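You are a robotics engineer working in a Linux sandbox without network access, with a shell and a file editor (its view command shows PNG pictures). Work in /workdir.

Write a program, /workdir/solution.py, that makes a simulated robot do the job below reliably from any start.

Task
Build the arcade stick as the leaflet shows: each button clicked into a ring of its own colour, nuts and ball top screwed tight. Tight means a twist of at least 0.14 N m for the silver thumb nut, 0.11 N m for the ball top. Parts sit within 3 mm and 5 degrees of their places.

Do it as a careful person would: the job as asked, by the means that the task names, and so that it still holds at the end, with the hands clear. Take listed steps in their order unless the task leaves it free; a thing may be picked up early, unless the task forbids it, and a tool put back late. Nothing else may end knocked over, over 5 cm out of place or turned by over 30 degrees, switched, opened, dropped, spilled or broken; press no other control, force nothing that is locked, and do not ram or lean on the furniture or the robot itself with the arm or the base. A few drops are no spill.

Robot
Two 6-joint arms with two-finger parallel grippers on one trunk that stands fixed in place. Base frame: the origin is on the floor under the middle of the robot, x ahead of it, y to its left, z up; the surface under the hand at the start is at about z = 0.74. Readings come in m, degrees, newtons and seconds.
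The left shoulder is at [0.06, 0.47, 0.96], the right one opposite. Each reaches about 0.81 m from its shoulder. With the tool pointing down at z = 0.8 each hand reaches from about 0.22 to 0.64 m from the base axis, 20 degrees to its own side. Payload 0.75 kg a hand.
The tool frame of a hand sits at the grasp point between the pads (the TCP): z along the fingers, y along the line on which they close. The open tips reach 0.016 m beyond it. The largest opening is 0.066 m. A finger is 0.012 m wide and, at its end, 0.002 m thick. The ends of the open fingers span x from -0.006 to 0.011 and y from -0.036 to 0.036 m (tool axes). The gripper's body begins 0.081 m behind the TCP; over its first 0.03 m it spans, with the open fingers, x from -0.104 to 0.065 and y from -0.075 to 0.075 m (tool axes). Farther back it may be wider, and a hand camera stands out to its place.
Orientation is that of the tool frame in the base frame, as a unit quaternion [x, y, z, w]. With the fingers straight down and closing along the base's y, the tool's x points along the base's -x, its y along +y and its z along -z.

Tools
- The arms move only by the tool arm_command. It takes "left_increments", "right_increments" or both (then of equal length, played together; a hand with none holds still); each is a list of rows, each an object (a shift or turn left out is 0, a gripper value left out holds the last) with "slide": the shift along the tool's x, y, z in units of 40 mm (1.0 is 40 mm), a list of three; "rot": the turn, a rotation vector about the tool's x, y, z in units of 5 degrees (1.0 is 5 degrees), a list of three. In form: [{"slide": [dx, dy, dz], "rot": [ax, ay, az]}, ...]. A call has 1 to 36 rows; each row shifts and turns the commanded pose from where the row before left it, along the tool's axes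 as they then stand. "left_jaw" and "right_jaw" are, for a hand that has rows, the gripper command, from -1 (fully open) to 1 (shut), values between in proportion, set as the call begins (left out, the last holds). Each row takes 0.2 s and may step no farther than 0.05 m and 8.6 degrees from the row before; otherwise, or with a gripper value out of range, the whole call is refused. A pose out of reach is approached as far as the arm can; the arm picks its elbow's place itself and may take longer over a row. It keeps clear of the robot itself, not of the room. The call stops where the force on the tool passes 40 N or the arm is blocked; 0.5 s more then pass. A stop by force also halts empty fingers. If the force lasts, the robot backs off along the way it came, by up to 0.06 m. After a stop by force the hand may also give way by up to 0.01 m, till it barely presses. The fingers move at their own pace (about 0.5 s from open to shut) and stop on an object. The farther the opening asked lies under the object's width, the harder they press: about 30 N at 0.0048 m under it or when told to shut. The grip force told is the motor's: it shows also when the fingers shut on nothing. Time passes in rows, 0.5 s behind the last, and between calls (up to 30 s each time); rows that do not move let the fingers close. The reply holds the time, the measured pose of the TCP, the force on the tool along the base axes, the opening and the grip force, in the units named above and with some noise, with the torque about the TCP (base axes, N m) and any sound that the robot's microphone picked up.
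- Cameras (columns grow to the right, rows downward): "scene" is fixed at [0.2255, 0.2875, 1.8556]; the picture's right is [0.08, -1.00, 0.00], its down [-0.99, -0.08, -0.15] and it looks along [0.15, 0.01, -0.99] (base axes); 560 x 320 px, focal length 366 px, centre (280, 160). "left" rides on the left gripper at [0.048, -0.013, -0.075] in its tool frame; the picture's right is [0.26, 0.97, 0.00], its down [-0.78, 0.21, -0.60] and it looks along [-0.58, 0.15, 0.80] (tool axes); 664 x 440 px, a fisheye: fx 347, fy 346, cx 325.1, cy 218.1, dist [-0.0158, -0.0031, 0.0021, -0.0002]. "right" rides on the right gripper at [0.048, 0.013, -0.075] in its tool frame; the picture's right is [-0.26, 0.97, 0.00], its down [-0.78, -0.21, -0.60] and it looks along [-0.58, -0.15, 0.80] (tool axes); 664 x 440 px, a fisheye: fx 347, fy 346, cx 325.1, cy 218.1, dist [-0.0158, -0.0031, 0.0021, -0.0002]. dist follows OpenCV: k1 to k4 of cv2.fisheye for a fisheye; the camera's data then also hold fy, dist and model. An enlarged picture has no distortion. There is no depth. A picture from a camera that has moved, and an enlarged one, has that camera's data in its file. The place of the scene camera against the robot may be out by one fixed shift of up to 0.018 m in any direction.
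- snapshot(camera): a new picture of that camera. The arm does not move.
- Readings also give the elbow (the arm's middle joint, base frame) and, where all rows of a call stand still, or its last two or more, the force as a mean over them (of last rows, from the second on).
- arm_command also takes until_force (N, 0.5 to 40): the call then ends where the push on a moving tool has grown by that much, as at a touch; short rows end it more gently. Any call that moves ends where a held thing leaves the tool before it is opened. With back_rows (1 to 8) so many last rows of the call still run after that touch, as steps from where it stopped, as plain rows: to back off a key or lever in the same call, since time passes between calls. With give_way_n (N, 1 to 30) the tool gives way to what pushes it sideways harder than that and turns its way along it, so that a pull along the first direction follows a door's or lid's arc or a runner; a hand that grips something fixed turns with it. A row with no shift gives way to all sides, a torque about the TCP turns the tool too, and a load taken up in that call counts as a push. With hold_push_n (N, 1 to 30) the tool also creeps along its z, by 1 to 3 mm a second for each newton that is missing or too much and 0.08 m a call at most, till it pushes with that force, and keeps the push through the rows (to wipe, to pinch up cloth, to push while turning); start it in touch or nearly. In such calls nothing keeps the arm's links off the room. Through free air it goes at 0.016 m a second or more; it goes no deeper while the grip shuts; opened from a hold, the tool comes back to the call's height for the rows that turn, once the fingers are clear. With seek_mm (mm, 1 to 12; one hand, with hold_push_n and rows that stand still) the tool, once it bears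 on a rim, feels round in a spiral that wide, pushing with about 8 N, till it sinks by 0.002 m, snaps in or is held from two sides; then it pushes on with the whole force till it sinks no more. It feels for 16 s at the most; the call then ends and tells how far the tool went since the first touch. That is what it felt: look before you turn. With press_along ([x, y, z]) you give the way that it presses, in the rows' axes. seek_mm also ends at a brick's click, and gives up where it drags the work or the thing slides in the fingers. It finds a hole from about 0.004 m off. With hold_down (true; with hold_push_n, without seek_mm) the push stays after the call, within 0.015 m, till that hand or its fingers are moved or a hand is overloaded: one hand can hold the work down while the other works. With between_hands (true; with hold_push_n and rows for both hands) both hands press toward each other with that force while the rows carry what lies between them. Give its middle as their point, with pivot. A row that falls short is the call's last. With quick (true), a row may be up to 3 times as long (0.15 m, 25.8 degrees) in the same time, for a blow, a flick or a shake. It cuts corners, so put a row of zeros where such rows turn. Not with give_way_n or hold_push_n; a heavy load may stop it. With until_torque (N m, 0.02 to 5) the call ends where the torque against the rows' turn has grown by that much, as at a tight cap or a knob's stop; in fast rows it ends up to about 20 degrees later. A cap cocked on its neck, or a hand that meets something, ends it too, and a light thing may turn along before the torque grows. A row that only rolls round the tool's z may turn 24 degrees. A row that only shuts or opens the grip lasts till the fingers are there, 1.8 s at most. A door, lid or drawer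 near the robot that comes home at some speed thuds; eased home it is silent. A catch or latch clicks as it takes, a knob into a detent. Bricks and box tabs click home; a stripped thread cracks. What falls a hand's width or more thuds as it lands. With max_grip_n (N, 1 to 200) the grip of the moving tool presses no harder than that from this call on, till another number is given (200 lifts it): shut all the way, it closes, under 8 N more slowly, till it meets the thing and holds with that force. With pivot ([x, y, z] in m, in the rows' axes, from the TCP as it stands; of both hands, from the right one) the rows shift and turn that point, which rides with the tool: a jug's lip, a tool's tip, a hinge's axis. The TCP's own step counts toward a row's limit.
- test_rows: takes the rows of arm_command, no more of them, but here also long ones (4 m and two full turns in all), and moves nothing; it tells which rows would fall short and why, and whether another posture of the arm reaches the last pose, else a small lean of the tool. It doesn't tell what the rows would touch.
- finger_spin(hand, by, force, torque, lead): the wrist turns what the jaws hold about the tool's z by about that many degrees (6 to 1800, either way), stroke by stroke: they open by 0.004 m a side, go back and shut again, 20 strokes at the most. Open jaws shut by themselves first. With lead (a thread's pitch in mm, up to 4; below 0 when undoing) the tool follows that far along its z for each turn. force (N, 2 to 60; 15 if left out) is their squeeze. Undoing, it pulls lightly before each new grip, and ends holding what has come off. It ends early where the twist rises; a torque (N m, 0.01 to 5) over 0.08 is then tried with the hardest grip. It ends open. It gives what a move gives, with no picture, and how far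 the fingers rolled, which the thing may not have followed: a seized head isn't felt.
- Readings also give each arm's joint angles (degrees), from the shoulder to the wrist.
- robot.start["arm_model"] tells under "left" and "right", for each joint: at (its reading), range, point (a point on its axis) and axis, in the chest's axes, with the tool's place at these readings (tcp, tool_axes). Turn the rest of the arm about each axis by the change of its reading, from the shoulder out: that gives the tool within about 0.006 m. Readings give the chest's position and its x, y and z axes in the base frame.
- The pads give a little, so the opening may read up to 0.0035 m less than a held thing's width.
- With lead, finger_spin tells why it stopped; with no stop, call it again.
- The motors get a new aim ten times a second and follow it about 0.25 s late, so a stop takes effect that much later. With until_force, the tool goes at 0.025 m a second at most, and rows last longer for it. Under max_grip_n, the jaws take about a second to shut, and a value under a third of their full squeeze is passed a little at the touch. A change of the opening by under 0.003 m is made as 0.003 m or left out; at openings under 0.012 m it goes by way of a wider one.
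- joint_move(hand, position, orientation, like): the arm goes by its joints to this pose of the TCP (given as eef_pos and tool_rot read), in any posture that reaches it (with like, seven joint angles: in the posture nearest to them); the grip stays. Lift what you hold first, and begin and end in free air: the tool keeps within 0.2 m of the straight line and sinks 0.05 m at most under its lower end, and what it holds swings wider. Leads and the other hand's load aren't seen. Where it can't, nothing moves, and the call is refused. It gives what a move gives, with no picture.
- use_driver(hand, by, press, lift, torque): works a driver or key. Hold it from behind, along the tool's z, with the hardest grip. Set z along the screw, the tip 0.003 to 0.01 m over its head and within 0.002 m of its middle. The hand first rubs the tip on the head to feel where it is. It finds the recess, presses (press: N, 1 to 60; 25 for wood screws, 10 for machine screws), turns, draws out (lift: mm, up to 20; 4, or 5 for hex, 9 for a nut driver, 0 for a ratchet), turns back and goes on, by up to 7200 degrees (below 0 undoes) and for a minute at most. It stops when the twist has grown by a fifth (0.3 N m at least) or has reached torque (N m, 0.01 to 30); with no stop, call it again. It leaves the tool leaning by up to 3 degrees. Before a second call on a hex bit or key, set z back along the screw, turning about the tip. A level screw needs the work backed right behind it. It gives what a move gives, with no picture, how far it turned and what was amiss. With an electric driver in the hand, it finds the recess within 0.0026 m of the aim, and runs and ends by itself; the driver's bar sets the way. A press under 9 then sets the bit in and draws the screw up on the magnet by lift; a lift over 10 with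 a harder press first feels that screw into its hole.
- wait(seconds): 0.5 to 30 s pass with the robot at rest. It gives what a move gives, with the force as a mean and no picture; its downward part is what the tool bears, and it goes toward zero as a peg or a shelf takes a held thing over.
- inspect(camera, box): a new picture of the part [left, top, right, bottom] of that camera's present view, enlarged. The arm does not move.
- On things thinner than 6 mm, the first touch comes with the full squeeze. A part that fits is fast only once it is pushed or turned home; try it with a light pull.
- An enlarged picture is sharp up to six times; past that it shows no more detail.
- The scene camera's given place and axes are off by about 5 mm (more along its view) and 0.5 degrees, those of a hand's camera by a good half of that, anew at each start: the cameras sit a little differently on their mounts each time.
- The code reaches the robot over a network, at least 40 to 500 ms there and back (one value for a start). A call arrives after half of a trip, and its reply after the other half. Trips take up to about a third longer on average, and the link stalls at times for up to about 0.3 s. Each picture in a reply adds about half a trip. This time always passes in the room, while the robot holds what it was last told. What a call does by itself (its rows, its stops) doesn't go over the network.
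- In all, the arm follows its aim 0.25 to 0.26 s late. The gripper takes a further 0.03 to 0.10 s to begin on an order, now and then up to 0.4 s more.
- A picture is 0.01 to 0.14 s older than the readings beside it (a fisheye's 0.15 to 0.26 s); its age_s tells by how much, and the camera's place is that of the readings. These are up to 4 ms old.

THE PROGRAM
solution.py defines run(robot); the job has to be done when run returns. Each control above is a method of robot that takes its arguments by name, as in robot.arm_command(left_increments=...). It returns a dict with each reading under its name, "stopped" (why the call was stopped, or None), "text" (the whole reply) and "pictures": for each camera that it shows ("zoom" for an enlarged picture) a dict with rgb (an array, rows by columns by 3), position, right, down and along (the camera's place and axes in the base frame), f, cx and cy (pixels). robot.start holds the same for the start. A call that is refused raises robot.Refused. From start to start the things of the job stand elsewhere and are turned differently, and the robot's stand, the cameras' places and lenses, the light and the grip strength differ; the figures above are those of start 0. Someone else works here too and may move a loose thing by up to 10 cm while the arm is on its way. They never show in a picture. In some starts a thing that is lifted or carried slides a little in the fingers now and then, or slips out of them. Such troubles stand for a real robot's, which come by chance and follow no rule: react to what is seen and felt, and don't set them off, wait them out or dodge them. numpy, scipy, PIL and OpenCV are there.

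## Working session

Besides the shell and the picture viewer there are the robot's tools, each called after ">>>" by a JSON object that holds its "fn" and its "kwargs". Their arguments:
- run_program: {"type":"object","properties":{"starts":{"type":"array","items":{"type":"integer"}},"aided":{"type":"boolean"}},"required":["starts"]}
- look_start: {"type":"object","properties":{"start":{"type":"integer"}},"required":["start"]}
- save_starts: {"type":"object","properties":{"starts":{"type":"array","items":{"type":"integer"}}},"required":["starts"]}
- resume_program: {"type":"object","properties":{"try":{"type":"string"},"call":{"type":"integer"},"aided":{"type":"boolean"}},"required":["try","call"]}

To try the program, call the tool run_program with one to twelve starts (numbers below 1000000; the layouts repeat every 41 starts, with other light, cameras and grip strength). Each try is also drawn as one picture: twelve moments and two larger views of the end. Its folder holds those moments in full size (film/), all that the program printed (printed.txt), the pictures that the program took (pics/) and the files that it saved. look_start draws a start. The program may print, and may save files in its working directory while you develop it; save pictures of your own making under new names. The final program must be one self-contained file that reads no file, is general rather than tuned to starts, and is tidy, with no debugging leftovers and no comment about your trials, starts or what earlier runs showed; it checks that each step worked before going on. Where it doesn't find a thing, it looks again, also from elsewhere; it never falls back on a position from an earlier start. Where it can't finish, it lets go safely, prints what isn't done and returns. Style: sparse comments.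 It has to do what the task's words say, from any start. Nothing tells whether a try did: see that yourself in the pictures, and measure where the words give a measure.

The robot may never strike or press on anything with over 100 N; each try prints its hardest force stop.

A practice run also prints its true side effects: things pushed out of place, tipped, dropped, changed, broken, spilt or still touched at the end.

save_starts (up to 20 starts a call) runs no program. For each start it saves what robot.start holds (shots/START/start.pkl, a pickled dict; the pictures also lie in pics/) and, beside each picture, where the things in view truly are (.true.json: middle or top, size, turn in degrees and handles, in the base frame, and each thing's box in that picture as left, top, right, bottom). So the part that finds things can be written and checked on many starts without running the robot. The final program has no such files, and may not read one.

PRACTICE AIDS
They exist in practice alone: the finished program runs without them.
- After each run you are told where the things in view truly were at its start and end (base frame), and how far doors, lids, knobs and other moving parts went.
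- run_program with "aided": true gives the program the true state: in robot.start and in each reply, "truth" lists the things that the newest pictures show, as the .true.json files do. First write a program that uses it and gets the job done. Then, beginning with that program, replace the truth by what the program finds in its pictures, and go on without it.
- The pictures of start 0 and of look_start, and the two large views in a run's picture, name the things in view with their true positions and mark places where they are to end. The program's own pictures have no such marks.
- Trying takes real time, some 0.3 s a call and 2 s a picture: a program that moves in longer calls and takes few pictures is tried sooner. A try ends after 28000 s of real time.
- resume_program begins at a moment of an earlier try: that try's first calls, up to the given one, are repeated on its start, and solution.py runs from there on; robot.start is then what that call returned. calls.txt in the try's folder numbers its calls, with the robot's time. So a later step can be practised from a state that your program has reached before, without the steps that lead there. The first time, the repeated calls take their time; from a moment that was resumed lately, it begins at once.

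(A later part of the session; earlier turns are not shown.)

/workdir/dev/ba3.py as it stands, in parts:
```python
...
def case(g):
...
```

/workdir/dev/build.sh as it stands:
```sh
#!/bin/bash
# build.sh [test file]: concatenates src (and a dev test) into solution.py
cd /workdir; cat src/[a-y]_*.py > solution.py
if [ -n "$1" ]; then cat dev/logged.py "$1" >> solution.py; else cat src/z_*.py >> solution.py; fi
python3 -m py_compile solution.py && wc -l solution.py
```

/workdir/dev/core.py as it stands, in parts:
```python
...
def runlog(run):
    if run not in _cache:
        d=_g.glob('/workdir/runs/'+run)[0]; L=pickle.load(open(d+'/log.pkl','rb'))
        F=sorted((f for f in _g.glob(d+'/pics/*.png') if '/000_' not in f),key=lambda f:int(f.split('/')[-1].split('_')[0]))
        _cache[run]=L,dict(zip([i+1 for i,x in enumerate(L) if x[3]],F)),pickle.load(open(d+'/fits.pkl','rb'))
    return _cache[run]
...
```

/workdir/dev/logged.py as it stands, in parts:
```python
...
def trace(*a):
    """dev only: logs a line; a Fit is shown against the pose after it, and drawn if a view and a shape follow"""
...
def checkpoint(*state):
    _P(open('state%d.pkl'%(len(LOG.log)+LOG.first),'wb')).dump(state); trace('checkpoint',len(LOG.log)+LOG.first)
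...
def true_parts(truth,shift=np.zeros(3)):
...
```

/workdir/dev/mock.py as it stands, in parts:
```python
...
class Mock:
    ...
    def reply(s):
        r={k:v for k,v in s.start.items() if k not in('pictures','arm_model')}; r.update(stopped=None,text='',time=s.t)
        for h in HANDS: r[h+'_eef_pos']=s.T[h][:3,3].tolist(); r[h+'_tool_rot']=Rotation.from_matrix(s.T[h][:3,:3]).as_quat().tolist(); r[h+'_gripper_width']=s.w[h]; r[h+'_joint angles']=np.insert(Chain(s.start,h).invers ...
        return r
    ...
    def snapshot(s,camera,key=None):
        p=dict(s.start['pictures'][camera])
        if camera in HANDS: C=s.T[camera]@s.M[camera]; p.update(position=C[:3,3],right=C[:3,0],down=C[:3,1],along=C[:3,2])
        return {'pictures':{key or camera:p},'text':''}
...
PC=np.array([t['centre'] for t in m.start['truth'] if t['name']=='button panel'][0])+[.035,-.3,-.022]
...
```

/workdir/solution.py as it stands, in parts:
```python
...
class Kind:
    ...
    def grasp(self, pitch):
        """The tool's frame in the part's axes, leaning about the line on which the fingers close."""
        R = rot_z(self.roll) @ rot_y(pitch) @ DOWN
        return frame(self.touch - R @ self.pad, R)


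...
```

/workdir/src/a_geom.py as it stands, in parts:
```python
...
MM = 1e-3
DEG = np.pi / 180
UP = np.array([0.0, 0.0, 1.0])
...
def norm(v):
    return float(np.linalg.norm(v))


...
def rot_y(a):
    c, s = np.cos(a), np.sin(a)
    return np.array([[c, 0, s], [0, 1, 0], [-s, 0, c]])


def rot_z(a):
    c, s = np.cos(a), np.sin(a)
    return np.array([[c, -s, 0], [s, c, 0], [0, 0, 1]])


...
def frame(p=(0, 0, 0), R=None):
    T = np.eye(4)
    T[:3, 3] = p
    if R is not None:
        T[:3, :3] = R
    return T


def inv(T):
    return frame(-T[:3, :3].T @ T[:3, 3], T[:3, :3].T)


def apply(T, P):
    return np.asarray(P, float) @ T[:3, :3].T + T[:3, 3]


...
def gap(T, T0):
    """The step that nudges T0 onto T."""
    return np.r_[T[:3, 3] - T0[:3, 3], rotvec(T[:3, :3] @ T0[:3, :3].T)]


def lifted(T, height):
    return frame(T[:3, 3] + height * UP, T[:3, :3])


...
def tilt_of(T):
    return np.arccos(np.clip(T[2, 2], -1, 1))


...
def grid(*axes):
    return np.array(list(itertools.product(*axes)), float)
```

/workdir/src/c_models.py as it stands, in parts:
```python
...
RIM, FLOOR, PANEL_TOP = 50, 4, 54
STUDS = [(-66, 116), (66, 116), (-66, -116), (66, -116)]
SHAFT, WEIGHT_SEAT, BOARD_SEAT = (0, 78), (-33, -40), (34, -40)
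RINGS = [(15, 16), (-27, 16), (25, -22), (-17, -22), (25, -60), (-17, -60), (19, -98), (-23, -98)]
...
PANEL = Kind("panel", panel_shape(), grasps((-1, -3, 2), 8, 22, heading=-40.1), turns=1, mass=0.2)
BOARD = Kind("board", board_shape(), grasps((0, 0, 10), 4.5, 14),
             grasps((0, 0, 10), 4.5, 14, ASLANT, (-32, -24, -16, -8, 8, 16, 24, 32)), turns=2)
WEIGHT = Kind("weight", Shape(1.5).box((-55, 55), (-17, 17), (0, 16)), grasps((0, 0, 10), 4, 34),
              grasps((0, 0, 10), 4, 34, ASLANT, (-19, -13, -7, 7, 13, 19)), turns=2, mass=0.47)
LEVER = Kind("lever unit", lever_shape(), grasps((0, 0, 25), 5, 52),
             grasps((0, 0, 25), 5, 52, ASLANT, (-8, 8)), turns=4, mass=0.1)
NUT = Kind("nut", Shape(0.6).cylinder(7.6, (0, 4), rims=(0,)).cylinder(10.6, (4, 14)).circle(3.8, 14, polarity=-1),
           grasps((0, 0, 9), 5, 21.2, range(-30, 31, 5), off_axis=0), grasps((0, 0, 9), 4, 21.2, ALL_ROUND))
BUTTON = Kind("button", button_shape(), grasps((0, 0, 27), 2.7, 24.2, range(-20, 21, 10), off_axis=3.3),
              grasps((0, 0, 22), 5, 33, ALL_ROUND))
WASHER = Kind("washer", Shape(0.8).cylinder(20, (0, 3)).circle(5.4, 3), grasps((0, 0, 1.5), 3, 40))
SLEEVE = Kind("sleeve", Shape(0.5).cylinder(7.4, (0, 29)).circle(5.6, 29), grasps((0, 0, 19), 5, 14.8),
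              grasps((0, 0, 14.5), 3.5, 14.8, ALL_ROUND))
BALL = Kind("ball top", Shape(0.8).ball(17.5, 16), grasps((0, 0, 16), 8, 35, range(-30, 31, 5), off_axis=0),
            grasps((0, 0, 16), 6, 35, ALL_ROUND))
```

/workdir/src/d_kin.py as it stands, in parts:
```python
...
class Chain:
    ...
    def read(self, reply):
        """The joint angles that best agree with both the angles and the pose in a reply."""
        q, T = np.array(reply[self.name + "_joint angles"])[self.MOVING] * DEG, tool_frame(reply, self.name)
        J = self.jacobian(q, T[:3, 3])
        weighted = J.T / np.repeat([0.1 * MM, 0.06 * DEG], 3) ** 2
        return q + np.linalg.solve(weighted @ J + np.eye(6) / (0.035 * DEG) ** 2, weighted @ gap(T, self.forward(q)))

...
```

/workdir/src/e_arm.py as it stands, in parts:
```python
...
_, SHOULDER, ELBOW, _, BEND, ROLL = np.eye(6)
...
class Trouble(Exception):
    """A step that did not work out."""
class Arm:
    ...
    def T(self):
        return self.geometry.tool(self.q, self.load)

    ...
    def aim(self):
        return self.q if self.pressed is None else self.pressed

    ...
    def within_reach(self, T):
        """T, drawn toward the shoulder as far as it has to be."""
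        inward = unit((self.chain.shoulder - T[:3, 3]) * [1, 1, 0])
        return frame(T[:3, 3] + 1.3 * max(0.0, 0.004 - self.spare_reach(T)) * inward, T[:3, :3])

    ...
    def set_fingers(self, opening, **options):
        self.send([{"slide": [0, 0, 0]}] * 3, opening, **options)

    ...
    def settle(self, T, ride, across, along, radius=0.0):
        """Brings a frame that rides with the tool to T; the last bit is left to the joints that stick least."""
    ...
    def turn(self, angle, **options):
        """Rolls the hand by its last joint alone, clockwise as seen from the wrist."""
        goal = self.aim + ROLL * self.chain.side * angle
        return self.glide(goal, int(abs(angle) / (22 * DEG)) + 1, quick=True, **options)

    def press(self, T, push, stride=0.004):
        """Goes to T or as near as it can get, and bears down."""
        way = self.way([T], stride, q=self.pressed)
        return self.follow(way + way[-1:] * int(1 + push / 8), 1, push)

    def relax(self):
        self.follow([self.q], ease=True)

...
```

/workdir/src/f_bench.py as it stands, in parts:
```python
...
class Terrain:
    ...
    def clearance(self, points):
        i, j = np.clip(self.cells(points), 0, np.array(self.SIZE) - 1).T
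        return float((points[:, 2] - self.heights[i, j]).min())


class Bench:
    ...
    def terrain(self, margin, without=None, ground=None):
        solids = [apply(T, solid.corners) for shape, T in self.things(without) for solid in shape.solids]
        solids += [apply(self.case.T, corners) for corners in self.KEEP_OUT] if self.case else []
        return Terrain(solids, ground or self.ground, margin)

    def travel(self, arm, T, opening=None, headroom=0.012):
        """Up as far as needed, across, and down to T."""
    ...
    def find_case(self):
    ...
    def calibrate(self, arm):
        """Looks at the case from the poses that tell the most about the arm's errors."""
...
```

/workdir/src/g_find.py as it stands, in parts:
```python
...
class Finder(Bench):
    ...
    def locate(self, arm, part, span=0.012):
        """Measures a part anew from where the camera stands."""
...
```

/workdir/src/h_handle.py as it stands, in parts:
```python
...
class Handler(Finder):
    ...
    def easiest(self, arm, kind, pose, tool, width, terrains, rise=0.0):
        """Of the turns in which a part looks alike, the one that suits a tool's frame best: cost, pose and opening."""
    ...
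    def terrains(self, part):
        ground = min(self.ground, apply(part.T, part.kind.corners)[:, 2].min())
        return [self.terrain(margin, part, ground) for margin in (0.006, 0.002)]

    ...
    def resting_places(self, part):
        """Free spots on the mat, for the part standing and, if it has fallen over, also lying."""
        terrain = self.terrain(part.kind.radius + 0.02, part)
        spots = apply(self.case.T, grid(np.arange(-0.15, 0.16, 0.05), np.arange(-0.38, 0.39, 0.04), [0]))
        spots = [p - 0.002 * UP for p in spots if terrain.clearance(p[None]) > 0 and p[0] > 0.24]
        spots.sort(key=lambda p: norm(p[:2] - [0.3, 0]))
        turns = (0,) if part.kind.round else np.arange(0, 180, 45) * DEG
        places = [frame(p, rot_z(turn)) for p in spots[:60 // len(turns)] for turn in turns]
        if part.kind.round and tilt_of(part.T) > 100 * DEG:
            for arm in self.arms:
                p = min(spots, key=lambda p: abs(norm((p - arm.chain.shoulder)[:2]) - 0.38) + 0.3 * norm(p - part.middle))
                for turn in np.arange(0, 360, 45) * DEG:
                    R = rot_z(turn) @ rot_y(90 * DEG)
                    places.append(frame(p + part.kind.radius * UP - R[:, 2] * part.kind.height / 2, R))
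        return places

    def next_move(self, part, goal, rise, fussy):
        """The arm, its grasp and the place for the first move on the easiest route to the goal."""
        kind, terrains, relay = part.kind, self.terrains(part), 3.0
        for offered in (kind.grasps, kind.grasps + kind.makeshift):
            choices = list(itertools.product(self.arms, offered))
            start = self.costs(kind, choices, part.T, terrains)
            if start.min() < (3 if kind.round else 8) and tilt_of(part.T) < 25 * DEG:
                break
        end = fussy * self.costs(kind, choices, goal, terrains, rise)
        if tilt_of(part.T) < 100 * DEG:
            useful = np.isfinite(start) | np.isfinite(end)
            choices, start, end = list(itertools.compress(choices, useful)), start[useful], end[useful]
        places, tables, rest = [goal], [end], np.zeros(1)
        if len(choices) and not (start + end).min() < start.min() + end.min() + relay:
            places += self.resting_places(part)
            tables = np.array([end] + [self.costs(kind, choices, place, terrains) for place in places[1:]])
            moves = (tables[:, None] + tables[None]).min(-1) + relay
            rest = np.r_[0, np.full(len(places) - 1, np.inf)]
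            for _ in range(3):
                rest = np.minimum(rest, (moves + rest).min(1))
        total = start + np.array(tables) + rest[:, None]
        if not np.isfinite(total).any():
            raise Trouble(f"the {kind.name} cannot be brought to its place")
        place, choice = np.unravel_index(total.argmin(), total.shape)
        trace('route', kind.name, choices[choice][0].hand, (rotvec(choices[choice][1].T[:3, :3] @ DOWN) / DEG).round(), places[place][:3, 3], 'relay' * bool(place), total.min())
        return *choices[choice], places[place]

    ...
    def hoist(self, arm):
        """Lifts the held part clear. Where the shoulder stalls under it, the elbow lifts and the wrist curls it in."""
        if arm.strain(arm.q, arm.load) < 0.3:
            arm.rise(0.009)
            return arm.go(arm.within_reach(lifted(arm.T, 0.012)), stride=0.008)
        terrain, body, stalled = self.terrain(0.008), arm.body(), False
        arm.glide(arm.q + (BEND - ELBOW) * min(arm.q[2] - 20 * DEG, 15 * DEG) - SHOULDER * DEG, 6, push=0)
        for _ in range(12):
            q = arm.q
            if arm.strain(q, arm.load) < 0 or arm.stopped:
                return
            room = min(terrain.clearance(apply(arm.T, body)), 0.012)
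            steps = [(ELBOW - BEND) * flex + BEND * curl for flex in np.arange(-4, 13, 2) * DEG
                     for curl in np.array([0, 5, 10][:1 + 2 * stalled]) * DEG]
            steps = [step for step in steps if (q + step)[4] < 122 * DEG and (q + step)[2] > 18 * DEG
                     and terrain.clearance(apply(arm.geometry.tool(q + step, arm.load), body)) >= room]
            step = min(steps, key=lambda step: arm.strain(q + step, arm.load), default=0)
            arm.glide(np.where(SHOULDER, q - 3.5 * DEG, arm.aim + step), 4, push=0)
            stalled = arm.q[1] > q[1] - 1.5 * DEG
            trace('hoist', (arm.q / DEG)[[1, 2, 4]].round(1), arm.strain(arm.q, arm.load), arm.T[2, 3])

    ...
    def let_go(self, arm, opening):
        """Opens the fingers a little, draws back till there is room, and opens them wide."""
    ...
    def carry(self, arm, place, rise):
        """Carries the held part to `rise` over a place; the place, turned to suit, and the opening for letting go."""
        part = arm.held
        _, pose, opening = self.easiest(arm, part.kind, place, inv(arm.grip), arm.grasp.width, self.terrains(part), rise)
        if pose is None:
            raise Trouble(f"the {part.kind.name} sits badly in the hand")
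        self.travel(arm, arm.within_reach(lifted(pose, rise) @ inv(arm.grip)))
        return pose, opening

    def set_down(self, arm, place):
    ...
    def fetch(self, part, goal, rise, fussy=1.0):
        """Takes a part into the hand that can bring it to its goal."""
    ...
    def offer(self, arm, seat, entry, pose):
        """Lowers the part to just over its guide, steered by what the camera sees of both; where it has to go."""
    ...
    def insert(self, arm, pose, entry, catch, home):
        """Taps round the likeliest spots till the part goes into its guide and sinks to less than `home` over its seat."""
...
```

```bash
cd /workdir; python3 - <<'E'
p='/workdir/src/h_handle.py'; s=open(p).read()
s=s.replace('''        part = arm.held
        _, pose, opening = self.easiest(arm, part.kind, place, inv(arm.grip), arm.grasp.width, self.terrains(part), rise)
        if pose is None:
            raise Trouble(f"the {part.kind.name} sits badly in the hand")
        self.travel(arm, arm.within_reach(lifted(pose, rise) @ inv(arm.grip)))
        return pose, opening
''','''        part, terrains = arm.held, self.terrains(arm.held)
        for tool, allowance in itertools.product((inv(arm.grip), arm.grasp.T), (0, 0.002)):
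            _, pose, opening = self.easiest(arm, part.kind, lifted(place, allowance), tool, arm.grasp.width, terrains, rise)
            if pose is not None:
                self.travel(arm, arm.within_reach(lifted(pose, rise) @ inv(arm.grip)))
                return lifted(pose, -allowance), opening
        raise Trouble(f"the {part.kind.name} sits badly in the hand")
''')
open(p,'w').write(s)
E
cat > src/i_build.py <<'E'


# ---------------------------------------------------------------- the job

class Place:
    """Where a part belongs in the case's axes (mm). It is brought to `short` above that; from there, `entry` is the
    height at which it meets its guide, `rise` the one to come in at, `catch` how far the guide may be missed, and
    `home` the height under which it has gone in."""

    def __init__(self, kind, at, z, entry, rise, catch, home, short=0.0, yaw=0, fussy=1.0):
        self.kind, self.fussy, self.colour, self.part = kind, fussy, None, None
        self.seat = frame(np.array([*at, z]) * MM, rot_z(yaw * DEG))
        self.stop = lifted(self.seat, short * MM)
        self.entry, self.rise, self.catch, self.home = np.array([entry, rise, catch, home]) * MM


def leaflet():
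    """The places in the order of the leaflet's steps."""
    return [Place(BOARD, BOARD_SEAT, 7.7, 7.3, 55, 1.1, 3.5, yaw=90),
            Place(WEIGHT, WEIGHT_SEAT, FLOOR, 6, 58, 1.6, 2.8, yaw=90),
            Place(LEVER, SHAFT, FLOOR, 12, 58, 1.8, 5),
            Place(PANEL, (0, 0), RIM, 16, 58, 1.1, 5),
            *[Place(NUT, at, PANEL_TOP, 6, 20, 1.6, 3, short=6, fussy=3) for at in STUDS],
            *[Place(BUTTON, at, PANEL_TOP - 20.4, 20.4, 34, 2.5, 10) for at in RINGS],
            Place(WASHER, SHAFT, PANEL_TOP, 38, 51, 1.8, 3, short=5),
            Place(SLEEVE, SHAFT, PANEL_TOP + 3, 40, 54, 1.8, 4),
            Place(BALL, SHAFT, PANEL_TOP + 32, 5, 20, 1.6, 3, short=6, fussy=3)]


class Builder(Handler):
    """Builds the parts in, one place after the other."""

    def bring(self, part, place):
        arm = self.fetch(part, self.case.T @ place.stop, place.rise, place.fussy)
        pose, opening = self.carry(arm, self.case.T @ place.stop, place.rise)
        pose = self.offer(arm, place.stop, place.entry, pose)
        pose = self.insert(arm, pose, place.entry, place.catch, place.home)
        return arm, pose @ inv(place.stop) @ place.seat, opening

    def click(self, arm, pose):
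        """Presses the held button harder and harder till it snaps in."""
        for push in range(16, 61, 5):
            if "snap" in arm.heard:
                return
            if arm.stopped or arm.lift > 33:
                break
            arm.press(pose @ inv(arm.grip), push)
            trace('  press', push, arm.lift, gap(arm.T @ arm.grip, pose))
        raise Trouble("a button did not click in")

    def regrip(self, arm, middle, squeeze):
        """Opens the fingers, rolls the hand back and grips again round a point on the screw's axis."""
        arm.relax()
        arm.set_fingers(arm.grasp.width + 0.012)
        arm.turn(-160 * DEG - arm.chain.side * arm.q[5])
        arm.settle(frame(middle, arm.T[:3, :3]), frame(arm.grasp.pad), 0.0012, 0.0018)
        arm.set_fingers(0.0, max_grip_n=squeeze)
E
cat > dev/t_1.py <<'E'
def setup(robot):
    b=Builder(robot); L,R=b.arms
    b.find_case(); b.calibrate(L)
    PP=np.array([t['centre'] for t in robot.start['truth'] if t['name']=='button panel'][0]); PC=PP+[.035,-.300,0]; PC[2]=.750
    shift=b.case.T[:3,3]-PC; trace('case',gap(b.case.T,frame(PC)))
    b.parts=true_parts(robot.start['truth'],shift)
    b.calibrate(R); trace('case',gap(b.case.T,frame(PC))); b.shift=b.case.T[:3,3]-PC
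    b.travel(L,None); b.travel(R,None); b.places=leaflet()
    for p,c in zip(b.places[8:16],'red red yellow yellow green green blue blue'.split()): p.colour=c
    return b
def refresh(b):
    LOG.snapshot(camera='scene'); fitted=[p for p in b.parts if p.seat is not None]
    b.parts=fitted+[p for p in true_parts(LOG.truth,b.shift) if abs(apply(inv(b.case.T),p.middle)[:2]/[.08,.13]).max()>1]
def get(b,place):
    for k in range(3):
        try:
            refresh(b); goal=b.case.T@place.seat
            part=min((p for p in b.parts if p.kind is place.kind and p.seat is None and (p.tilt<5 or not p.kind.round) and p.colour==place.colour),key=lambda p:norm(p.middle-goal[:3,3]))
            for a in b.arms: a.heard=''
            return b.bring(part,place)
        except Trouble as e:
            trace('trouble',e)
            if any(a.held for a in b.arms) or k==2: raise
def done(b,place,arm,pose,opening):
    part=arm.held; b.let_go(arm,opening); part.T=pose
    try: b.locate(arm,part)
    except Trouble as e: trace('trouble',e)
    trace('placed',gap(part.T,pose)); part.T=pose; part.seat=place.seat
def spin(b,arm,pose):
    total=0; tilt=np.arccos(-arm.T[2,2]); trace('tilt',tilt/DEG)
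    for stroke in range(12):
        q=arm.q[5]; arm.turn(160*DEG-arm.chain.side*arm.aim[5],push=2); total+=abs(arm.q[5]-q)
        trace('stroke',total/DEG,'twist',arm.twist,'lag',(arm.aim[5]-arm.q[5])/DEG,'lift',arm.lift,gap(arm.T@frame(arm.grasp.pad),pose)[:3]*1e3,arm.width,arm.reply[arm.hand+'_gripper_force'])
        middle=pose[:3,3]+UP*(arm.grasp.touch[2]+.0015+.006*np.sin(tilt)+.0007*max(0,7-total/360/DEG))
        tight=arm.twist>.1
        b.regrip(arm,middle,10)
        if tight: break
    return middle
def test(robot):
    b=setup(robot); L,R=b.arms; P=b.places
    for place in P[:4]: done(b,place,*get(b,place))
    checkpoint(b)
    x=arm,pose,opening=get(b,P[7]); middle=spin(b,arm,pose); checkpoint(b,x,middle)
    for squeeze in(10,16,200):
        b.regrip(arm,middle,squeeze); out=[]
        for k in range(10): arm.turn(3*DEG,push=0); out.append('%.2f/%.1f'%(arm.twist,(arm.aim[5]-arm.q[5])/DEG))
        arm.turn(30*DEG,push=0); trace('steps',squeeze,*out,arm.twist)
    done(b,P[7],*x)
    for place in(P[8],P[12]):
        x=get(b,place); b.click(*x[:2]); done(b,place,*x)
    checkpoint(b)
    for place in P[16:18]: done(b,place,*get(b,place))
    b.travel(L,None); b.travel(R,None); robot.snapshot(camera='scene'); checkpoint(b)
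E
dev/build.sh dev/t_1.py; for n in 1 8 5 12; do (timeout 250 python3 dev/mock.py $n | tail -2 | cut -c1-200; grep -E "route|trouble|hoist|Error" /tmp/log.txt | cut -c1-110 | head -16); done
```

```text
1614 solution.py

real 8 s, sim 381 s
  40   48s route board left [0. 0. 0.] [0.4717 0.2868 0.7602] 1.066
  63   71s route weight left [0. 0. 0.] [0.4047 0.2866 0.7565] 4.102
  71   83s hoist [59.5 37.  79.9] 1.997 0.8377
  72   84s hoist [56.  45.  71.9] 1.867 0.8329
  73   86s hoist [52.5 53.  63.9] 1.676 0.8287
  74   87s hoist [49.  59.  57.9] 1.486 0.8352
  75   88s hoist [45.5 67.  49.9] 1.19 0.832
  76   90s hoist [42.  73.  43.9] 0.9187 0.8391
  77   91s hoist [38.5 81.  35.9] 0.5225 0.8371
  78   93s hoist [35.  87.  29.9] 0.1738 0.8448
  79   94s hoist [31.5 91.  25.9] -0.1051 0.8616
  94  111s route lever unit left [0. 0. 0.] [0.4373 0.4047 0.7565] 0.1501
 117  137s route panel left [  0.   0. -40.] [0.4376 0.3267 0.8025] 0.0617
 140  162s route nut left [ 0. -5.  0.] [0.504  0.2109 0.8125] 2.125
 269  347s route button left [0. 0. 0.] [0.4525 0.3427 0.7861] 3.646e-07

real 9 s, sim 434 s
  40   50s route board left [0. 0. 0.] [0.4261 0.0921 0.7577] 0.01597
  63   74s route weight left [-13.   0.   0.] [ 0.2414 -0.047   0.748 ] relay 12
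  71   85s hoist [54.  48.4 60.1] 2.05 0.8386
  72   87s hoist [50.5 58.4 50.1] 1.772 0.8261
  73   88s hoist [47.  64.4 44.1] 1.548 0.8345
  74   89s hoist [43.5 72.4 36.1] 1.208 0.8334
  75   91s hoist [40.  78.4 30.1] 0.9024 0.8424
  76   92s hoist [36.5 84.4 24.1] 0.561 0.8515
  77   94s hoist [33.  88.4 20.1] 0.2849 0.8697
  78   95s hoist [29.5 92.4 16.1] -0.01655 0.8877
  87  108s route weight left [0. 0. 0.] [0.3591 0.0925 0.754 ] 2.171
  95  117s hoist [48.4 58.8 68.2] 1.172 0.8308
  96  119s hoist [44.9 66.8 60.2] 0.8813 0.8254
  97  120s hoist [41.4 74.8 52.2] 0.5338 0.8207
  98  121s hoist [37.9 80.8 46.2] 0.2245 0.826
  99  123s hoist [34.4 86.8 40.2] -0.1182 0.8315

real 9 s, sim 395 s
  40   45s route board left [ 32. -15.  -4.] [0.2899 0.1767 0.7473] relay 13.62
  58   72s route board left [0. 0. 0.] [0.4739 0.2368 0.7569] 0.04798
  81   95s route weight left [0. 0. 0.] [0.4069 0.2367 0.7532] 2.022
  89  106s hoist [47.5 60.4 67.7] 1.082 0.8281
  90  107s hoist [44.  68.4 59.7] 0.7803 0.8228
  91  109s hoist [40.5 74.4 53.7] 0.504 0.8278
  92  110s hoist [37.  80.4 47.7] 0.1937 0.833
  93  111s hoist [33.5 82.4 45.7] 0.02539 0.8569
  94  113s hoist [30.  86.4 41.7] -0.2496 0.8713
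 109  127s route lever unit left [0. 0. 0.] [0.4398 0.3548 0.7532] 0.1036
 132  151s route panel left [  0.   0. -40.] [0.4398 0.2768 0.7992] 0.03788
 155  177s route nut left [  0. -15.   0.] [0.5059 0.1608 0.8092] 5.076
 283  361s route button left [0. 0. 0.] [0.4548 0.2928 0.7828] 0.0912

real 9 s, sim 439 s
  40   47s route board left [  0. -10.   0.] [0.4739 0.0368 0.7571] 3.133
  63   70s route weight left [ 13. -15.  -2.] [0.5897 0.3369 0.7474] relay 19.44
  71   80s hoist [57.  42.7 57.3] 2.427 0.8375
  72   82s hoist [53.5 50.7 49.3] 2.246 0.8364
  73   83s hoist [50.  56.7 43.3] 2.058 0.846
  74   84s hoist [46.5 64.7 35.3] 1.767 0.8459
  75   86s hoist [43.  68.7 31.3] 1.566 0.8659
  76   87s hoist [39.5 74.7 25.3] 1.262 0.8761
  77   89s hoist [36.  80.7 19.3] 0.9213 0.8864
  78   90s hoist [32.5 86.7 13.3] 0.5445 0.8967
  79   91s hoist [29.  94.7  5.3] 0.03141 0.8981
  80   93s hoist [ 25.5 102.7   2.7] -0.5342 0.9013
  90  112s route weight left [0. 0. 0.] [0.4069 0.0367 0.7534] 7.134
  98  121s hoist [48.1 59.  68.7] 1.145 0.8277
  99  123s hoist [44.6 67.  60.7] 0.8532 0.8226
 100  124s hoist [41.1 73.  54.7] 0.584 0.8278
```

```bash
cd /workdir; python3 - <<'E'
p='/workdir/src/h_handle.py'; s=open(p).read()
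a=s.index('        terrain = self.terrain(part.kind.radius + 0.02, part)'); b=s.index('    def next_move(')
s=s[:a]+'''        kind, terrain, places = part.kind, self.terrain(0.02, part), []
        spots = grid(np.arange(-0.15, 0.16, 0.05), np.arange(-0.38, 0.39, 0.04), [-0.002])
        standing = [frame(p, rot_z(turn * DEG)) for p in spots for turn in range(0, 180, 180 if kind.round else 45)]
        lying = [frame(p + kind.radius * UP, rot_z(turn * DEG) @ rot_y(90 * DEG)) @ frame(-kind.height / 2 * UP)
                 for p in spots for turn in range(0, 360, 45) if tilt_of(part.T) > 100 * DEG]
        for poses in (standing, lying):
            free = [self.case.T @ T for T in poses if np.abs(apply(T, kind.corners)[:, 0]).max() < 0.175
                    and terrain.clearance(apply(self.case.T @ T, kind.shape.samples[::3, :3])) > -0.003]
            for y, count in ((0, 24), (0.4, 12), (-0.4, 12)):
                free.sort(key=lambda T: norm(T[:2, 3] - [0.3, y]))
                places, free = places + free[:count], free[count:]
        return places

'''+s[b:]
s=s.replace('''            steps = [(ELBOW - BEND) * flex + BEND * curl for flex in np.arange(-4, 13, 2) * DEG
                     for curl in np.array([0, 5, 10][:1 + 2 * stalled]) * DEG]''','''            steps = [((ELBOW - BEND) * flex + BEND * curl) * DEG for flex in range(-4, 15, 2)
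                     for curl in (0, 4, 9)[:2 + stalled]]''').replace("q - 3.5 * DEG, arm.aim + step","q - 4 * DEG, arm.aim + step")
open(p,'w').write(s)
E
dev/build.sh dev/t_1.py; for n in 8 12; do (timeout 250 python3 dev/mock.py $n | tail -1 | cut -c1-200; grep -E "route|trouble|hoist|Error" /tmp/log.txt | cut -c1-110 | head -22); done
```

```text
1613 solution.py
real 8 s, sim 425 s
  40   50s route board left [0. 0. 0.] [0.4261 0.0921 0.7577] 0.01597
  63   74s route weight left [-13.   0.   0.] [0.2426 0.193  0.748 ] relay 10.29
  71   85s hoist [53.5 50.4 62.1] 1.882 0.8297
  72   87s hoist [49.5 58.4 54.1] 1.645 0.8321
  73   88s hoist [45.5 66.4 46.1] 1.346 0.835
  74   89s hoist [41.5 72.4 40.1] 1.065 0.8481
  75   91s hoist [37.5 76.4 36.1] 0.8224 0.8709
  76   92s hoist [33.5 80.4 36.1] 0.4392 0.8859
  77   94s hoist [29.5 88.4 32.1] -0.1347 0.8808
  86  107s route weight left [0. 0. 0.] [0.3591 0.0925 0.754 ] 1.013
 109  130s route lever unit left [0. 0. 0.] [0.3927 0.2103 0.754 ] 0.02628
 132  155s route panel left [  0.   0. -40.] [0.3923 0.1323 0.8   ] 0.004102
 155  180s route nut right [  0. -15.   0.] [0.4577 0.016  0.81  ] 5.941
 284  368s route button right [0. 0. 0.] [ 0.2914 -0.0472  0.748 ] relay 3
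 301  386s route button left [0. 0. 0.] [0.4074 0.1482 0.7836] 0.0002826
real 8 s, sim 420 s
  40   47s route board left [  0. -10.   0.] [0.4739 0.0368 0.7571] 3.133
  63   70s route weight left [ 13. -15.  -2.] [0.2899 0.0567 0.7474] relay 18.28
  71   80s hoist [56.5 42.7 61.3] 2.306 0.8383
  72   82s hoist [52.5 48.7 59.3] 2.043 0.8475
  73   83s hoist [48.5 56.7 51.3] 1.811 0.8508
  74   84s hoist [44.5 64.7 43.3] 1.516 0.8546
  75   86s hoist [40.5 68.7 39.3] 1.295 0.8786
  76   87s hoist [36.5 72.7 39.3] 0.9332 0.895
  77   89s hoist [32.5 80.7 35.3] 0.4081 0.8907
  78   90s hoist [28.5 84.7 35.3] -0.009179 0.9051
  87  102s route weight left [0. 0. 0.] [0.4069 0.0367 0.7534] 6.083
 110  124s route lever unit left [0. 0. 0.] [0.4398 0.1548 0.7534] 0.02569
 133  149s route panel left [  0.   0. -40.] [0.4399 0.0768 0.7994] 0.001365
 156  174s route nut right [  0. -15.   0.] [ 0.506  -0.0392  0.8094] 5.001
 285  362s route button right [0. 0. 0.] [0.2899 0.0167 0.7474] relay 3
 302  382s route button left [0. 0. 0.] [0.4549 0.0928 0.783 ] 0.0001444
```

>>> {"fn": "run_program", "kwargs": {"starts": [1,8,12,5], "aided": true}}

```text
start 1: the program ran to its end; ended at 128 s after 80 calls; force stops 1, the hardest at 48 N; side effects: stick board is still touched; as weight is still touched; picture: runs/019_start1/film.png
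truly, at the start (base frame, m): steel weight middle [0.589, 0.216, 0.756], turned -124.0 degrees; encoder board middle [0.612, 0.398, 0.755], turned -1.0 degrees; lever unit middle [0.551, 0.694, 0.794], turned 77.0 degrees; button panel middle [0.405, 0.628, 0.772], turned -90.0 degrees; dust washer middle [0.57, 0.128, 0.761], turned 90.0 degrees; shaft sleeve middle [0.563, 0.057, 0.762], turned 54.0 degrees; silver thumb nut middle [0.327, 0.172, 0.755], turned -27.0 degrees; silver thumb nut middle [0.518, 0.084, 0.755], turned -25.0 degrees; silver thumb nut middle [0.581, -0.092, 0.755], turned 155.0 degrees; silver thumb nut middle [0.525, -0.007, 0.755], turned -79.0 degrees; red arcade button middle [0.436, 0.081, 0.763], turned 102.0 degrees; red arcade button middle [0.338, -0.05, 0.763], turned -18.0 degrees; yellow arcade button middle [0.356, -0.143, 0.756], turned -11.0 degrees; yellow arcade button middle [0.465, 0.024, 0.763], turned 84.0 degrees; green arcade button middle [0.59, 0.014, 0.763], turned -5.0 degrees; green arcade button middle [0.276, 0.068, 0.756], turned -93.0 degrees
truly, at the end (base frame, m): steel weight middle [0.551, 0.231, 0.762], turned -119.0 degrees; encoder board middle [0.466, 0.29, 0.765], turned -93.0 degrees; lever unit middle [0.551, 0.694, 0.794], turned 77.0 degrees; button panel middle [0.405, 0.628, 0.772], turned -90.0 degrees; dust washer middle [0.57, 0.128, 0.761], turned 90.0 degrees; shaft sleeve middle [0.563, 0.057, 0.762], turned 54.0 degrees; silver thumb nut middle [0.327, 0.172, 0.755], turned -27.0 degrees; silver thumb nut middle [0.518, 0.084, 0.755], turned -25.0 degrees; silver thumb nut middle [0.581, -0.092, 0.755], turned 155.0 degrees; silver thumb nut middle [0.525, -0.007, 0.755],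 turned -79.0 degrees; red arcade button middle [0.436, 0.081, 0.763], turned 102.0 degrees; red arcade button middle [0.338, -0.05, 0.763], turned -18.0 degrees; yellow arcade button middle [0.356, -0.143, 0.756], turned -11.0 degrees; yellow arcade button middle [0.465, 0.024, 0.763], turned 84.0 degrees; green arcade button middle [0.59, 0.014, 0.763], turned -5.0 degrees; green arcade button middle [0.276, 0.068, 0.756], turned -93.0 degrees
vel
    raise Trouble(f"the {arm.hand} arm was stopped on its way: {arm.stopped}")
<run_path>.Trouble: the left arm was stopped on its way: stopped in row 9 (left hand): the force on the tool passed its limit at 48 N (the readings are from after the stop); the commanded pose is now the measured one

real 142 s, sim 128 s

start 8: the program ran to its end; ended at 127 s after 80 calls; force stops 1, the hardest at 41 N; side effects: as weight is still touched; picture: runs/019_start8/film.png
truly, at the start (base frame, m): steel weight middle [0.544, 0.086, 0.756], turned -141.0 degrees; encoder board middle [0.563, 0.386, 0.755], turned 17.0 degrees; lever unit middle [0.493, 0.458, 0.794], turned -93.0 degrees; button panel middle [0.355, 0.428, 0.772], turned -90.0 degrees; dust washer middle [0.52, -0.072, 0.761], turned 90.0 degrees; shaft sleeve middle [0.42, -0.144, 0.762], turned 164.0 degrees; silver thumb nut middle [0.408, -0.036, 0.755], turned 2.0 degrees; silver thumb nut middle [0.486, -0.12, 0.755], turned -45.0 degrees; silver thumb nut middle [0.541, -0.217, 0.755], turned -169.0 degrees; silver thumb nut middle [0.549, -0.141, 0.755], turned -27.0 degrees; red arcade button middle [0.349, -0.13, 0.763], turned -8.0 degrees; red arcade button middle [0.353, -0.182, 0.763], turned -13.0 degrees; yellow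 arcade button middle [0.272, 0.064, 0.763], turned 80.0 degrees; yellow arcade button middle [0.423, -0.229, 0.763], turned -157.0 degrees; green arcade button middle [0.284, -0.254, 0.763], turned -156.0 degrees; green arcade button middle [0.528, -0.34, 0.756], turned 39.0 degrees
truly, at the end (base frame, m): steel weight middle [0.522, 0.125, 0.758], turned -147.0 degrees; encoder board middle [0.416, 0.089, 0.765], turned -90.0 degrees; lever unit middle [0.493, 0.458, 0.794], turned -93.0 degrees; button panel middle [0.355, 0.428, 0.772], turned -90.0 degrees; dust washer middle [0.52, -0.072, 0.761], turned 90.0 degrees; shaft sleeve middle [0.42, -0.144, 0.762], turned 164.0 degrees; silver thumb nut middle [0.408, -0.036, 0.755], turned 2.0 degrees; silver thumb nut middle [0.486, -0.12, 0.755], turned -45.0 degrees; silver thumb nut middle [0.541, -0.217, 0.755], turned -169.0 degrees; silver thumb nut middle [0.549, -0.141, 0.755], turned -27.0 degrees; red arcade button middle [0.349, -0.13, 0.763], turned -8.0 degrees; red arcade button middle [0.353, -0.182, 0.763], turned -13.0 degrees; yellow arcade button middle [0.272, 0.064, 0.763], turned 80.0 degrees; yellow arcade button middle [0.423, -0.229, 0.763], turned -157.0 degrees; green arcade button middle [0.284, -0.254, 0.763], turned -156.0 degrees; green arcade button middle [0.528, -0.34, 0.756], turned 39.0 degrees
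vel
    raise Trouble(f"the {arm.hand} arm was stopped on its way: {arm.stopped}")
<run_path>.Trouble: the left arm was stopped on its way: stopped in row 9 (left hand): the force on the tool passed its limit at 41 N (the readings are from after the stop); the commanded pose is now the measured one

real 137 s, sim 126 s

start 12: the program ran to its end; ended at 134 s after 77 calls; force stops 0; side effects: none; picture: runs/019_start12/film.png
truly, at the start (base frame, m): steel weight middle [0.595, 0.112, 0.756], turned -52.0 degrees; encoder board middle [0.587, 0.239, 0.755], turned 29.0 degrees; lever unit middle [0.578, 0.487, 0.794], turned 33.0 degrees; button panel middle [0.405, 0.378, 0.772], turned -90.0 degrees; dust washer middle [0.57, -0.122, 0.761], turned 90.0 degrees; shaft sleeve middle [0.596, -0.19, 0.762], turned 99.0 degrees; silver thumb nut middle [0.286, -0.203, 0.749], turned -8.0 degrees; silver thumb nut middle [0.434, -0.357, 0.755], turned -128.0 degrees; silver thumb nut middle [0.51, -0.221, 0.755], turned 52.0 degrees; silver thumb nut middle [0.512, -0.344, 0.755], turned 157.0 degrees; red arcade button middle [0.345, -0.242, 0.763], turned 90.0 degrees; yellow arcade button middle [0.335, -0.095, 0.763], turned -20.0 degrees; yellow arcade button middle [0.415, -0.307, 0.763], turned 90.0 degrees; green arcade button middle [0.364, -0.323, 0.763], turned 70.0 degrees; green arcade button middle [0.296, -0.335, 0.763], turned 93.0 degrees; blue arcade button middle [0.415, -0.242, 0.763], turned 90.0 degrees
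truly, at the end (base frame, m): steel weight middle [0.595, 0.112, 0.756], turned -52.0 degrees; encoder board middle [0.474, 0.038, 0.765], turned 90.0 degrees; button panel middle [0.405, 0.378, 0.772], turned -90.0 degrees; dust washer middle [0.57, -0.122, 0.761], turned 90.0 degrees; silver thumb nut middle [0.286, -0.203, 0.749], turned -8.0 degrees; silver thumb nut middle [0.434, -0.357, 0.755], turned -128.0 degrees; silver thumb nut middle [0.512, -0.344, 0.755], turned 157.0 degrees; red arcade button middle [0.487, -0.125, 0.763], turned -41.0 degrees; red arcade button middle [0.345, -0.242, 0.763], turned 90.0 degrees; yellow arcade button middle [0.335, -0.095, 0.763], turned -20.0 degrees; yellow arcade button middle [0.415, -0.307, 0.763], turned 90.0 degrees; green arcade button middle [0.364, -0.323, 0.763], turned 70.0 degrees; green arcade button middle [0.296, -0.335, 0.763], turned 93.0 degrees; blue arcade button middle [0.415, -0.242, 0.763], turned 90.0 degrees; blue arcade button middle [0.345, -0.177, 0.763], turned 90.0 degrees; ball top middle [0.57, -0.31, 0.764], turned 159.0 degrees
(part, self.case.T @ place.stop, place.rise, place.fussy)
  File "solution.py", line 1384, in fetch
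    self.take(arm, part, grasp)
    ~~~~~~~~~^^^^^^^^^^^^^^^^^^
  File "solution.py", line 1293, in take
    raise Trouble(f"no grasp for the {kind.name}")
<run_path>.Trouble: no grasp for the weight

real 132 s, sim 133 s

start 5: the program ran to its end; ended at 87 s after 57 calls; force stops 0; side effects: as encoder is still touched; picture: runs/019_start5/film.png
truly, at the start (base frame, m): steel weight middle [0.59, 0.359, 0.756], turned -176.0 degrees; encoder board middle [0.758, 0.527, 0.747], turned -70.0 degrees; lever unit middle [0.548, 0.532, 0.794], turned 65.0 degrees; button panel middle [0.405, 0.578, 0.772], turned -90.0 degrees; dust washer middle [0.57, 0.078, 0.761], turned 90.0 degrees; shaft sleeve middle [0.368, -0.091, 0.762], turned 37.0 degrees; silver thumb nut middle [0.32, 0.253, 0.755], turned 15.0 degrees; silver thumb nut middle [0.498, 0.018, 0.755], turned -80.0 degrees; silver thumb nut middle [0.448, -0.018, 0.755], turned 97.0 degrees; silver thumb nut middle [0.493, -0.038, 0.755], turned -104.0 degrees; red arcade button middle [0.415, 0.023, 0.763], turned 90.0 degrees; red arcade button middle [0.345, -0.042, 0.763], turned 90.0 degrees; yellow arcade button middle [0.298, 0.089, 0.763], turned -107.0 degrees; yellow arcade button middle [0.561, 0.011, 0.763], turned -82.0 degrees; green arcade button middle [0.319, -0.103, 0.763], turned -144.0 degrees; green arcade button middle [0.476, 0.104, 0.763], turned -147.0 degrees
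truly, at the end (base frame, m): steel weight middle [0.59, 0.359, 0.756], turned -176.0 degrees; encoder board middle [0.601, 0.654, 0.755], turned -94.0 degrees; lever unit middle [0.548, 0.532, 0.794], turned 65.0 degrees; button panel middle [0.405, 0.578, 0.772], turned -90.0 degrees; dust washer middle [0.57, 0.078, 0.761], turned 90.0 degrees; shaft sleeve middle [0.368, -0.091, 0.762], turned 37.0 degrees; silver thumb nut middle [0.32, 0.253, 0.755], turned 15.0 degrees; silver thumb nut middle [0.498, 0.018, 0.755], turned -80.0 degrees; silver thumb nut middle [0.448, -0.018, 0.755], turned 97.0 degrees; silver thumb nut middle [0.493, -0.038, 0.755], turned -104.0 degrees; red arcade button middle [0.415, 0.023, 0.763], turned 90.0 degrees; red arcade button middle [0.345, -0.042, 0.763], turned 90.0 degrees; yellow arcade button middle [0.298, 0.089, 0.763], turned -107.0 degrees; yellow arcade button middle [0.561, 0.011, 0.763], turned -82.0 degrees; green arcade button middle [0.319, -0.103, 0.763], turned -144.0 degrees; green arcade button middle [0.476, 0.104, 0.763], turned -147.0 degrees
)
    ~~~~~~~^^^^^^^^^^^^^^^^^^^^^^^^^^^^^
  File "solution.py", line 892, in go
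    raise Trouble(f"the {self.hand} arm was stopped: {self.stopped}")
<run_path>.Trouble: the left arm was stopped: stopped in row 4 (left hand): the held thing left the tool; the commanded pose is now the measured one

real 96 s, sim 87 s
```

```bash
cd /workdir; for n in 1 8 12 5; do echo "== $n"; grep -E "route|trouble|Trouble|Error|placed|stroke|steps|press|tilt|>" runs/019_start$n/log.txt | cut -c1-165 | head -48; done
```

```text
== 1
  40   69s route board left [0. 0. 0.] [0.478  0.2927 0.7549] 1.07
  67  106s placed [ 0.3  0.1  0.5 -0.1  0.3 -0.5]
  68  106s route weight left [0. 0. 0.] [0.4113 0.2923 0.7512] 4.323
  78  125s    > arm_command {'stopped': 'stopped in row 4 (left hand): the arm was blocked; the commanded pose is now the measured one', 'stops so far': 1, 'stopped 
  80  128s    > arm_command {'stopped': 'stopped in row 9 (left hand): the force on the tool passed its limit at 48 N (the readings are from after the stop); the com
  80  128s trouble the left arm was stopped on its way: stopped in row 9 (left hand): the force on the tool passed its limit at 48 N (the readings are from after the
    raise Trouble(f"the {arm.hand} arm was stopped on its way: {arm.stopped}")
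<run_path>.Trouble: the left arm was stopped on its way: stopped in row 9 (left hand): the force on the tool passed its limit at 48 N (the readings are from after th
== 8
  40   71s route board left [0. 0. 0.] [0.4261 0.0857 0.7562] 0.01472
  68  108s placed [ 1.  -1.1  0.7 -0.2  0.1  0.1]
  69  108s route weight left [-13.   0.   0.] [0.2415 0.1853 0.7466] relay 10.4
  78  124s    > arm_command {'stopped': 'stopped in row 4 (left hand): the arm was blocked; the commanded pose is now the measured one', 'stops so far': 1, 'stopped 
  80  126s    > arm_command {'stopped': 'stopped in row 9 (left hand): the force on the tool passed its limit at 41 N (the readings are from after the stop); the com
  80  126s trouble the left arm was stopped on its way: stopped in row 9 (left hand): the force on the tool passed its limit at 41 N (the readings are from after the
    raise Trouble(f"the {arm.hand} arm was stopped on its way: {arm.stopped}")
<run_path>.Trouble: the left arm was stopped on its way: stopped in row 9 (left hand): the force on the tool passed its limit at 41 N (the readings are from after th
== 12
  40   83s route board left [0. 0. 0.] [0.4701 0.0374 0.7566] 3.113
  68  124s placed [ 0.4 -0.1 -0.2  0.4  0.4  0.3]
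  69  124s route weight left [ 0. 20.  0.] [0.2863 0.0978 0.7469] relay 17.39
  71  128s trouble no grasp for the weight
  72  128s route weight left [ 0. 20.  0.] [0.2863 0.0978 0.7469] relay 17.39
  74  131s trouble no grasp for the weight
  75  131s route weight left [ 0. 20.  0.] [0.2863 0.0978 0.7469] relay 17.39
  77  133s trouble no grasp for the weight
    raise Trouble(f"no grasp for the {kind.name}")
<run_path>.Trouble: no grasp for the weight
== 5
  40   66s route board left [-32.  15.  -4.] [0.5874 0.6629 0.7471] relay 14.04
  57   87s    > arm_command {'stopped': 'stopped in row 4 (left hand): the held thing left the tool; the commanded pose is now the measured one', 'stopped in row 4 (
  57   87s trouble the left arm was stopped: stopped in row 4 (left hand): the held thing left the tool; the commanded pose is now the measured one
    raise Trouble(f"the {self.hand} arm was stopped: {self.stopped}")
<run_path>.Trouble: the left arm was stopped: stopped in row 4 (left hand): the held thing left the tool; the commanded pose is now the measured one
```

```bash
cd /workdir; sed -n '/route weight/,/Traceback/p' runs/019_start1/log.txt | cut -c1-120 | head -14; sed -n '/route weight/,/Traceback/p' runs/019_start8/log.txt | cut -c1-120| head -12; sed -n '/route board/,/Traceback/p' runs/019_start5/log.txt | cut -c1-120;  sed -n '/route weight/,/Traceback/p' runs/019_start12/log.txt | cut -c1-120 | head -4; dev/py <<'E'
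for run in ('019_start1','019_start8'):
    L,F,_=runlog(run)
    for j in range(75,len(L)):
        n,k,r,p=L[j]
        if 'left_eef_pos' in r: print(j+1,r['time'],len(k['left_increments']),r['left_eef_pos'],r['left_joint angles'],r['left_wrist_force'])
E
```

```text
  68  106s route weight left [0. 0. 0.] [0.4113 0.2923 0.7512] 4.323
  70  111s locate weight 0.64/201 [ 1.3  2.1  0.   0.6 -0.4  0.4] pic70
  73  116s grasp [ 0.8 -0.4 -0.5  0.1 -0.1 -0. ] opening 0.046
  74  118s width 0.0338
  76  122s hoist [64.8 36.6 83.9] 1.86 0.7759
  77  123s hoist [64.7 35.2 85. ] 1.893 0.7836
  78  125s    > arm_command {'stopped': 'stopped in row 4 (left hand): the arm was blocked; the commanded pose is now th
  78  125s hoist [64.6 36.2 84. ] 1.878 0.7797
  79  125s grip weight 0.58/167 [ 0.3  0.5 -0.5 -0.6  0.1  0.1] pic79
  80  128s    > arm_command {'stopped': 'stopped in row 9 (left hand): the force on the tool passed its limit at 48 N (t
  80  128s trouble the left arm was stopped on its way: stopped in row 9 (left hand): the force on the tool passed its l
Traceback (most recent call last):
Traceback (most recent call last):
Traceback (most recent call last):
76 121.6 4 [0.5782, 0.2262, 0.7762] [25.3, 64.8, 0.0, 36.6, -0.2, 83.9, 79.0] [12.8, -5.7, -10.6]
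77 123.1 4 [0.5804, 0.2252, 0.7838] [25.2, 64.7, 0.0, 35.2, -0.2, 85.0, 79.0] [13.4, -5.7, -9.7]
78 125.0 4 [0.5799, 0.2252, 0.7799] [25.3, 64.6, 0.0, 36.2, 0.0, 84.0, 79.0] [0.4, -1.0, -3.8]
80 128.2 23 [0.5547, 0.2364, 0.771] [25.3, 64.1, 0.0, 39.5, 0.0, 88.1, 83.8] [-5.3, 2.7, -3.2]
76 119.8 3 [0.5431, 0.0834, 0.7697] [38.9, 61.0, 0.0, 46.0, -0.7, 61.2, 75.3] [-1.6, 2.1, 6.8]
77 121.8 6 [0.5491, 0.0789, 0.8302] [38.8, 61.2, 0.0, 33.7, -0.6, 74.8, 75.0] [7.5, -5.1, -8.2]
78 123.6 4 [0.5365, 0.0891, 0.8024] [38.9, 61.0, 0.0, 39.1, -0.7, 73.2, 75.2] [-3.1, 2.4, -4.6]
80 126.5 31 [0.519, 0.1194, 0.7707] [37.5, 60.3, 0.0, 46.6, -0.4, 73.1, 68.3] [-5.4, 2.9, -3.3]
```

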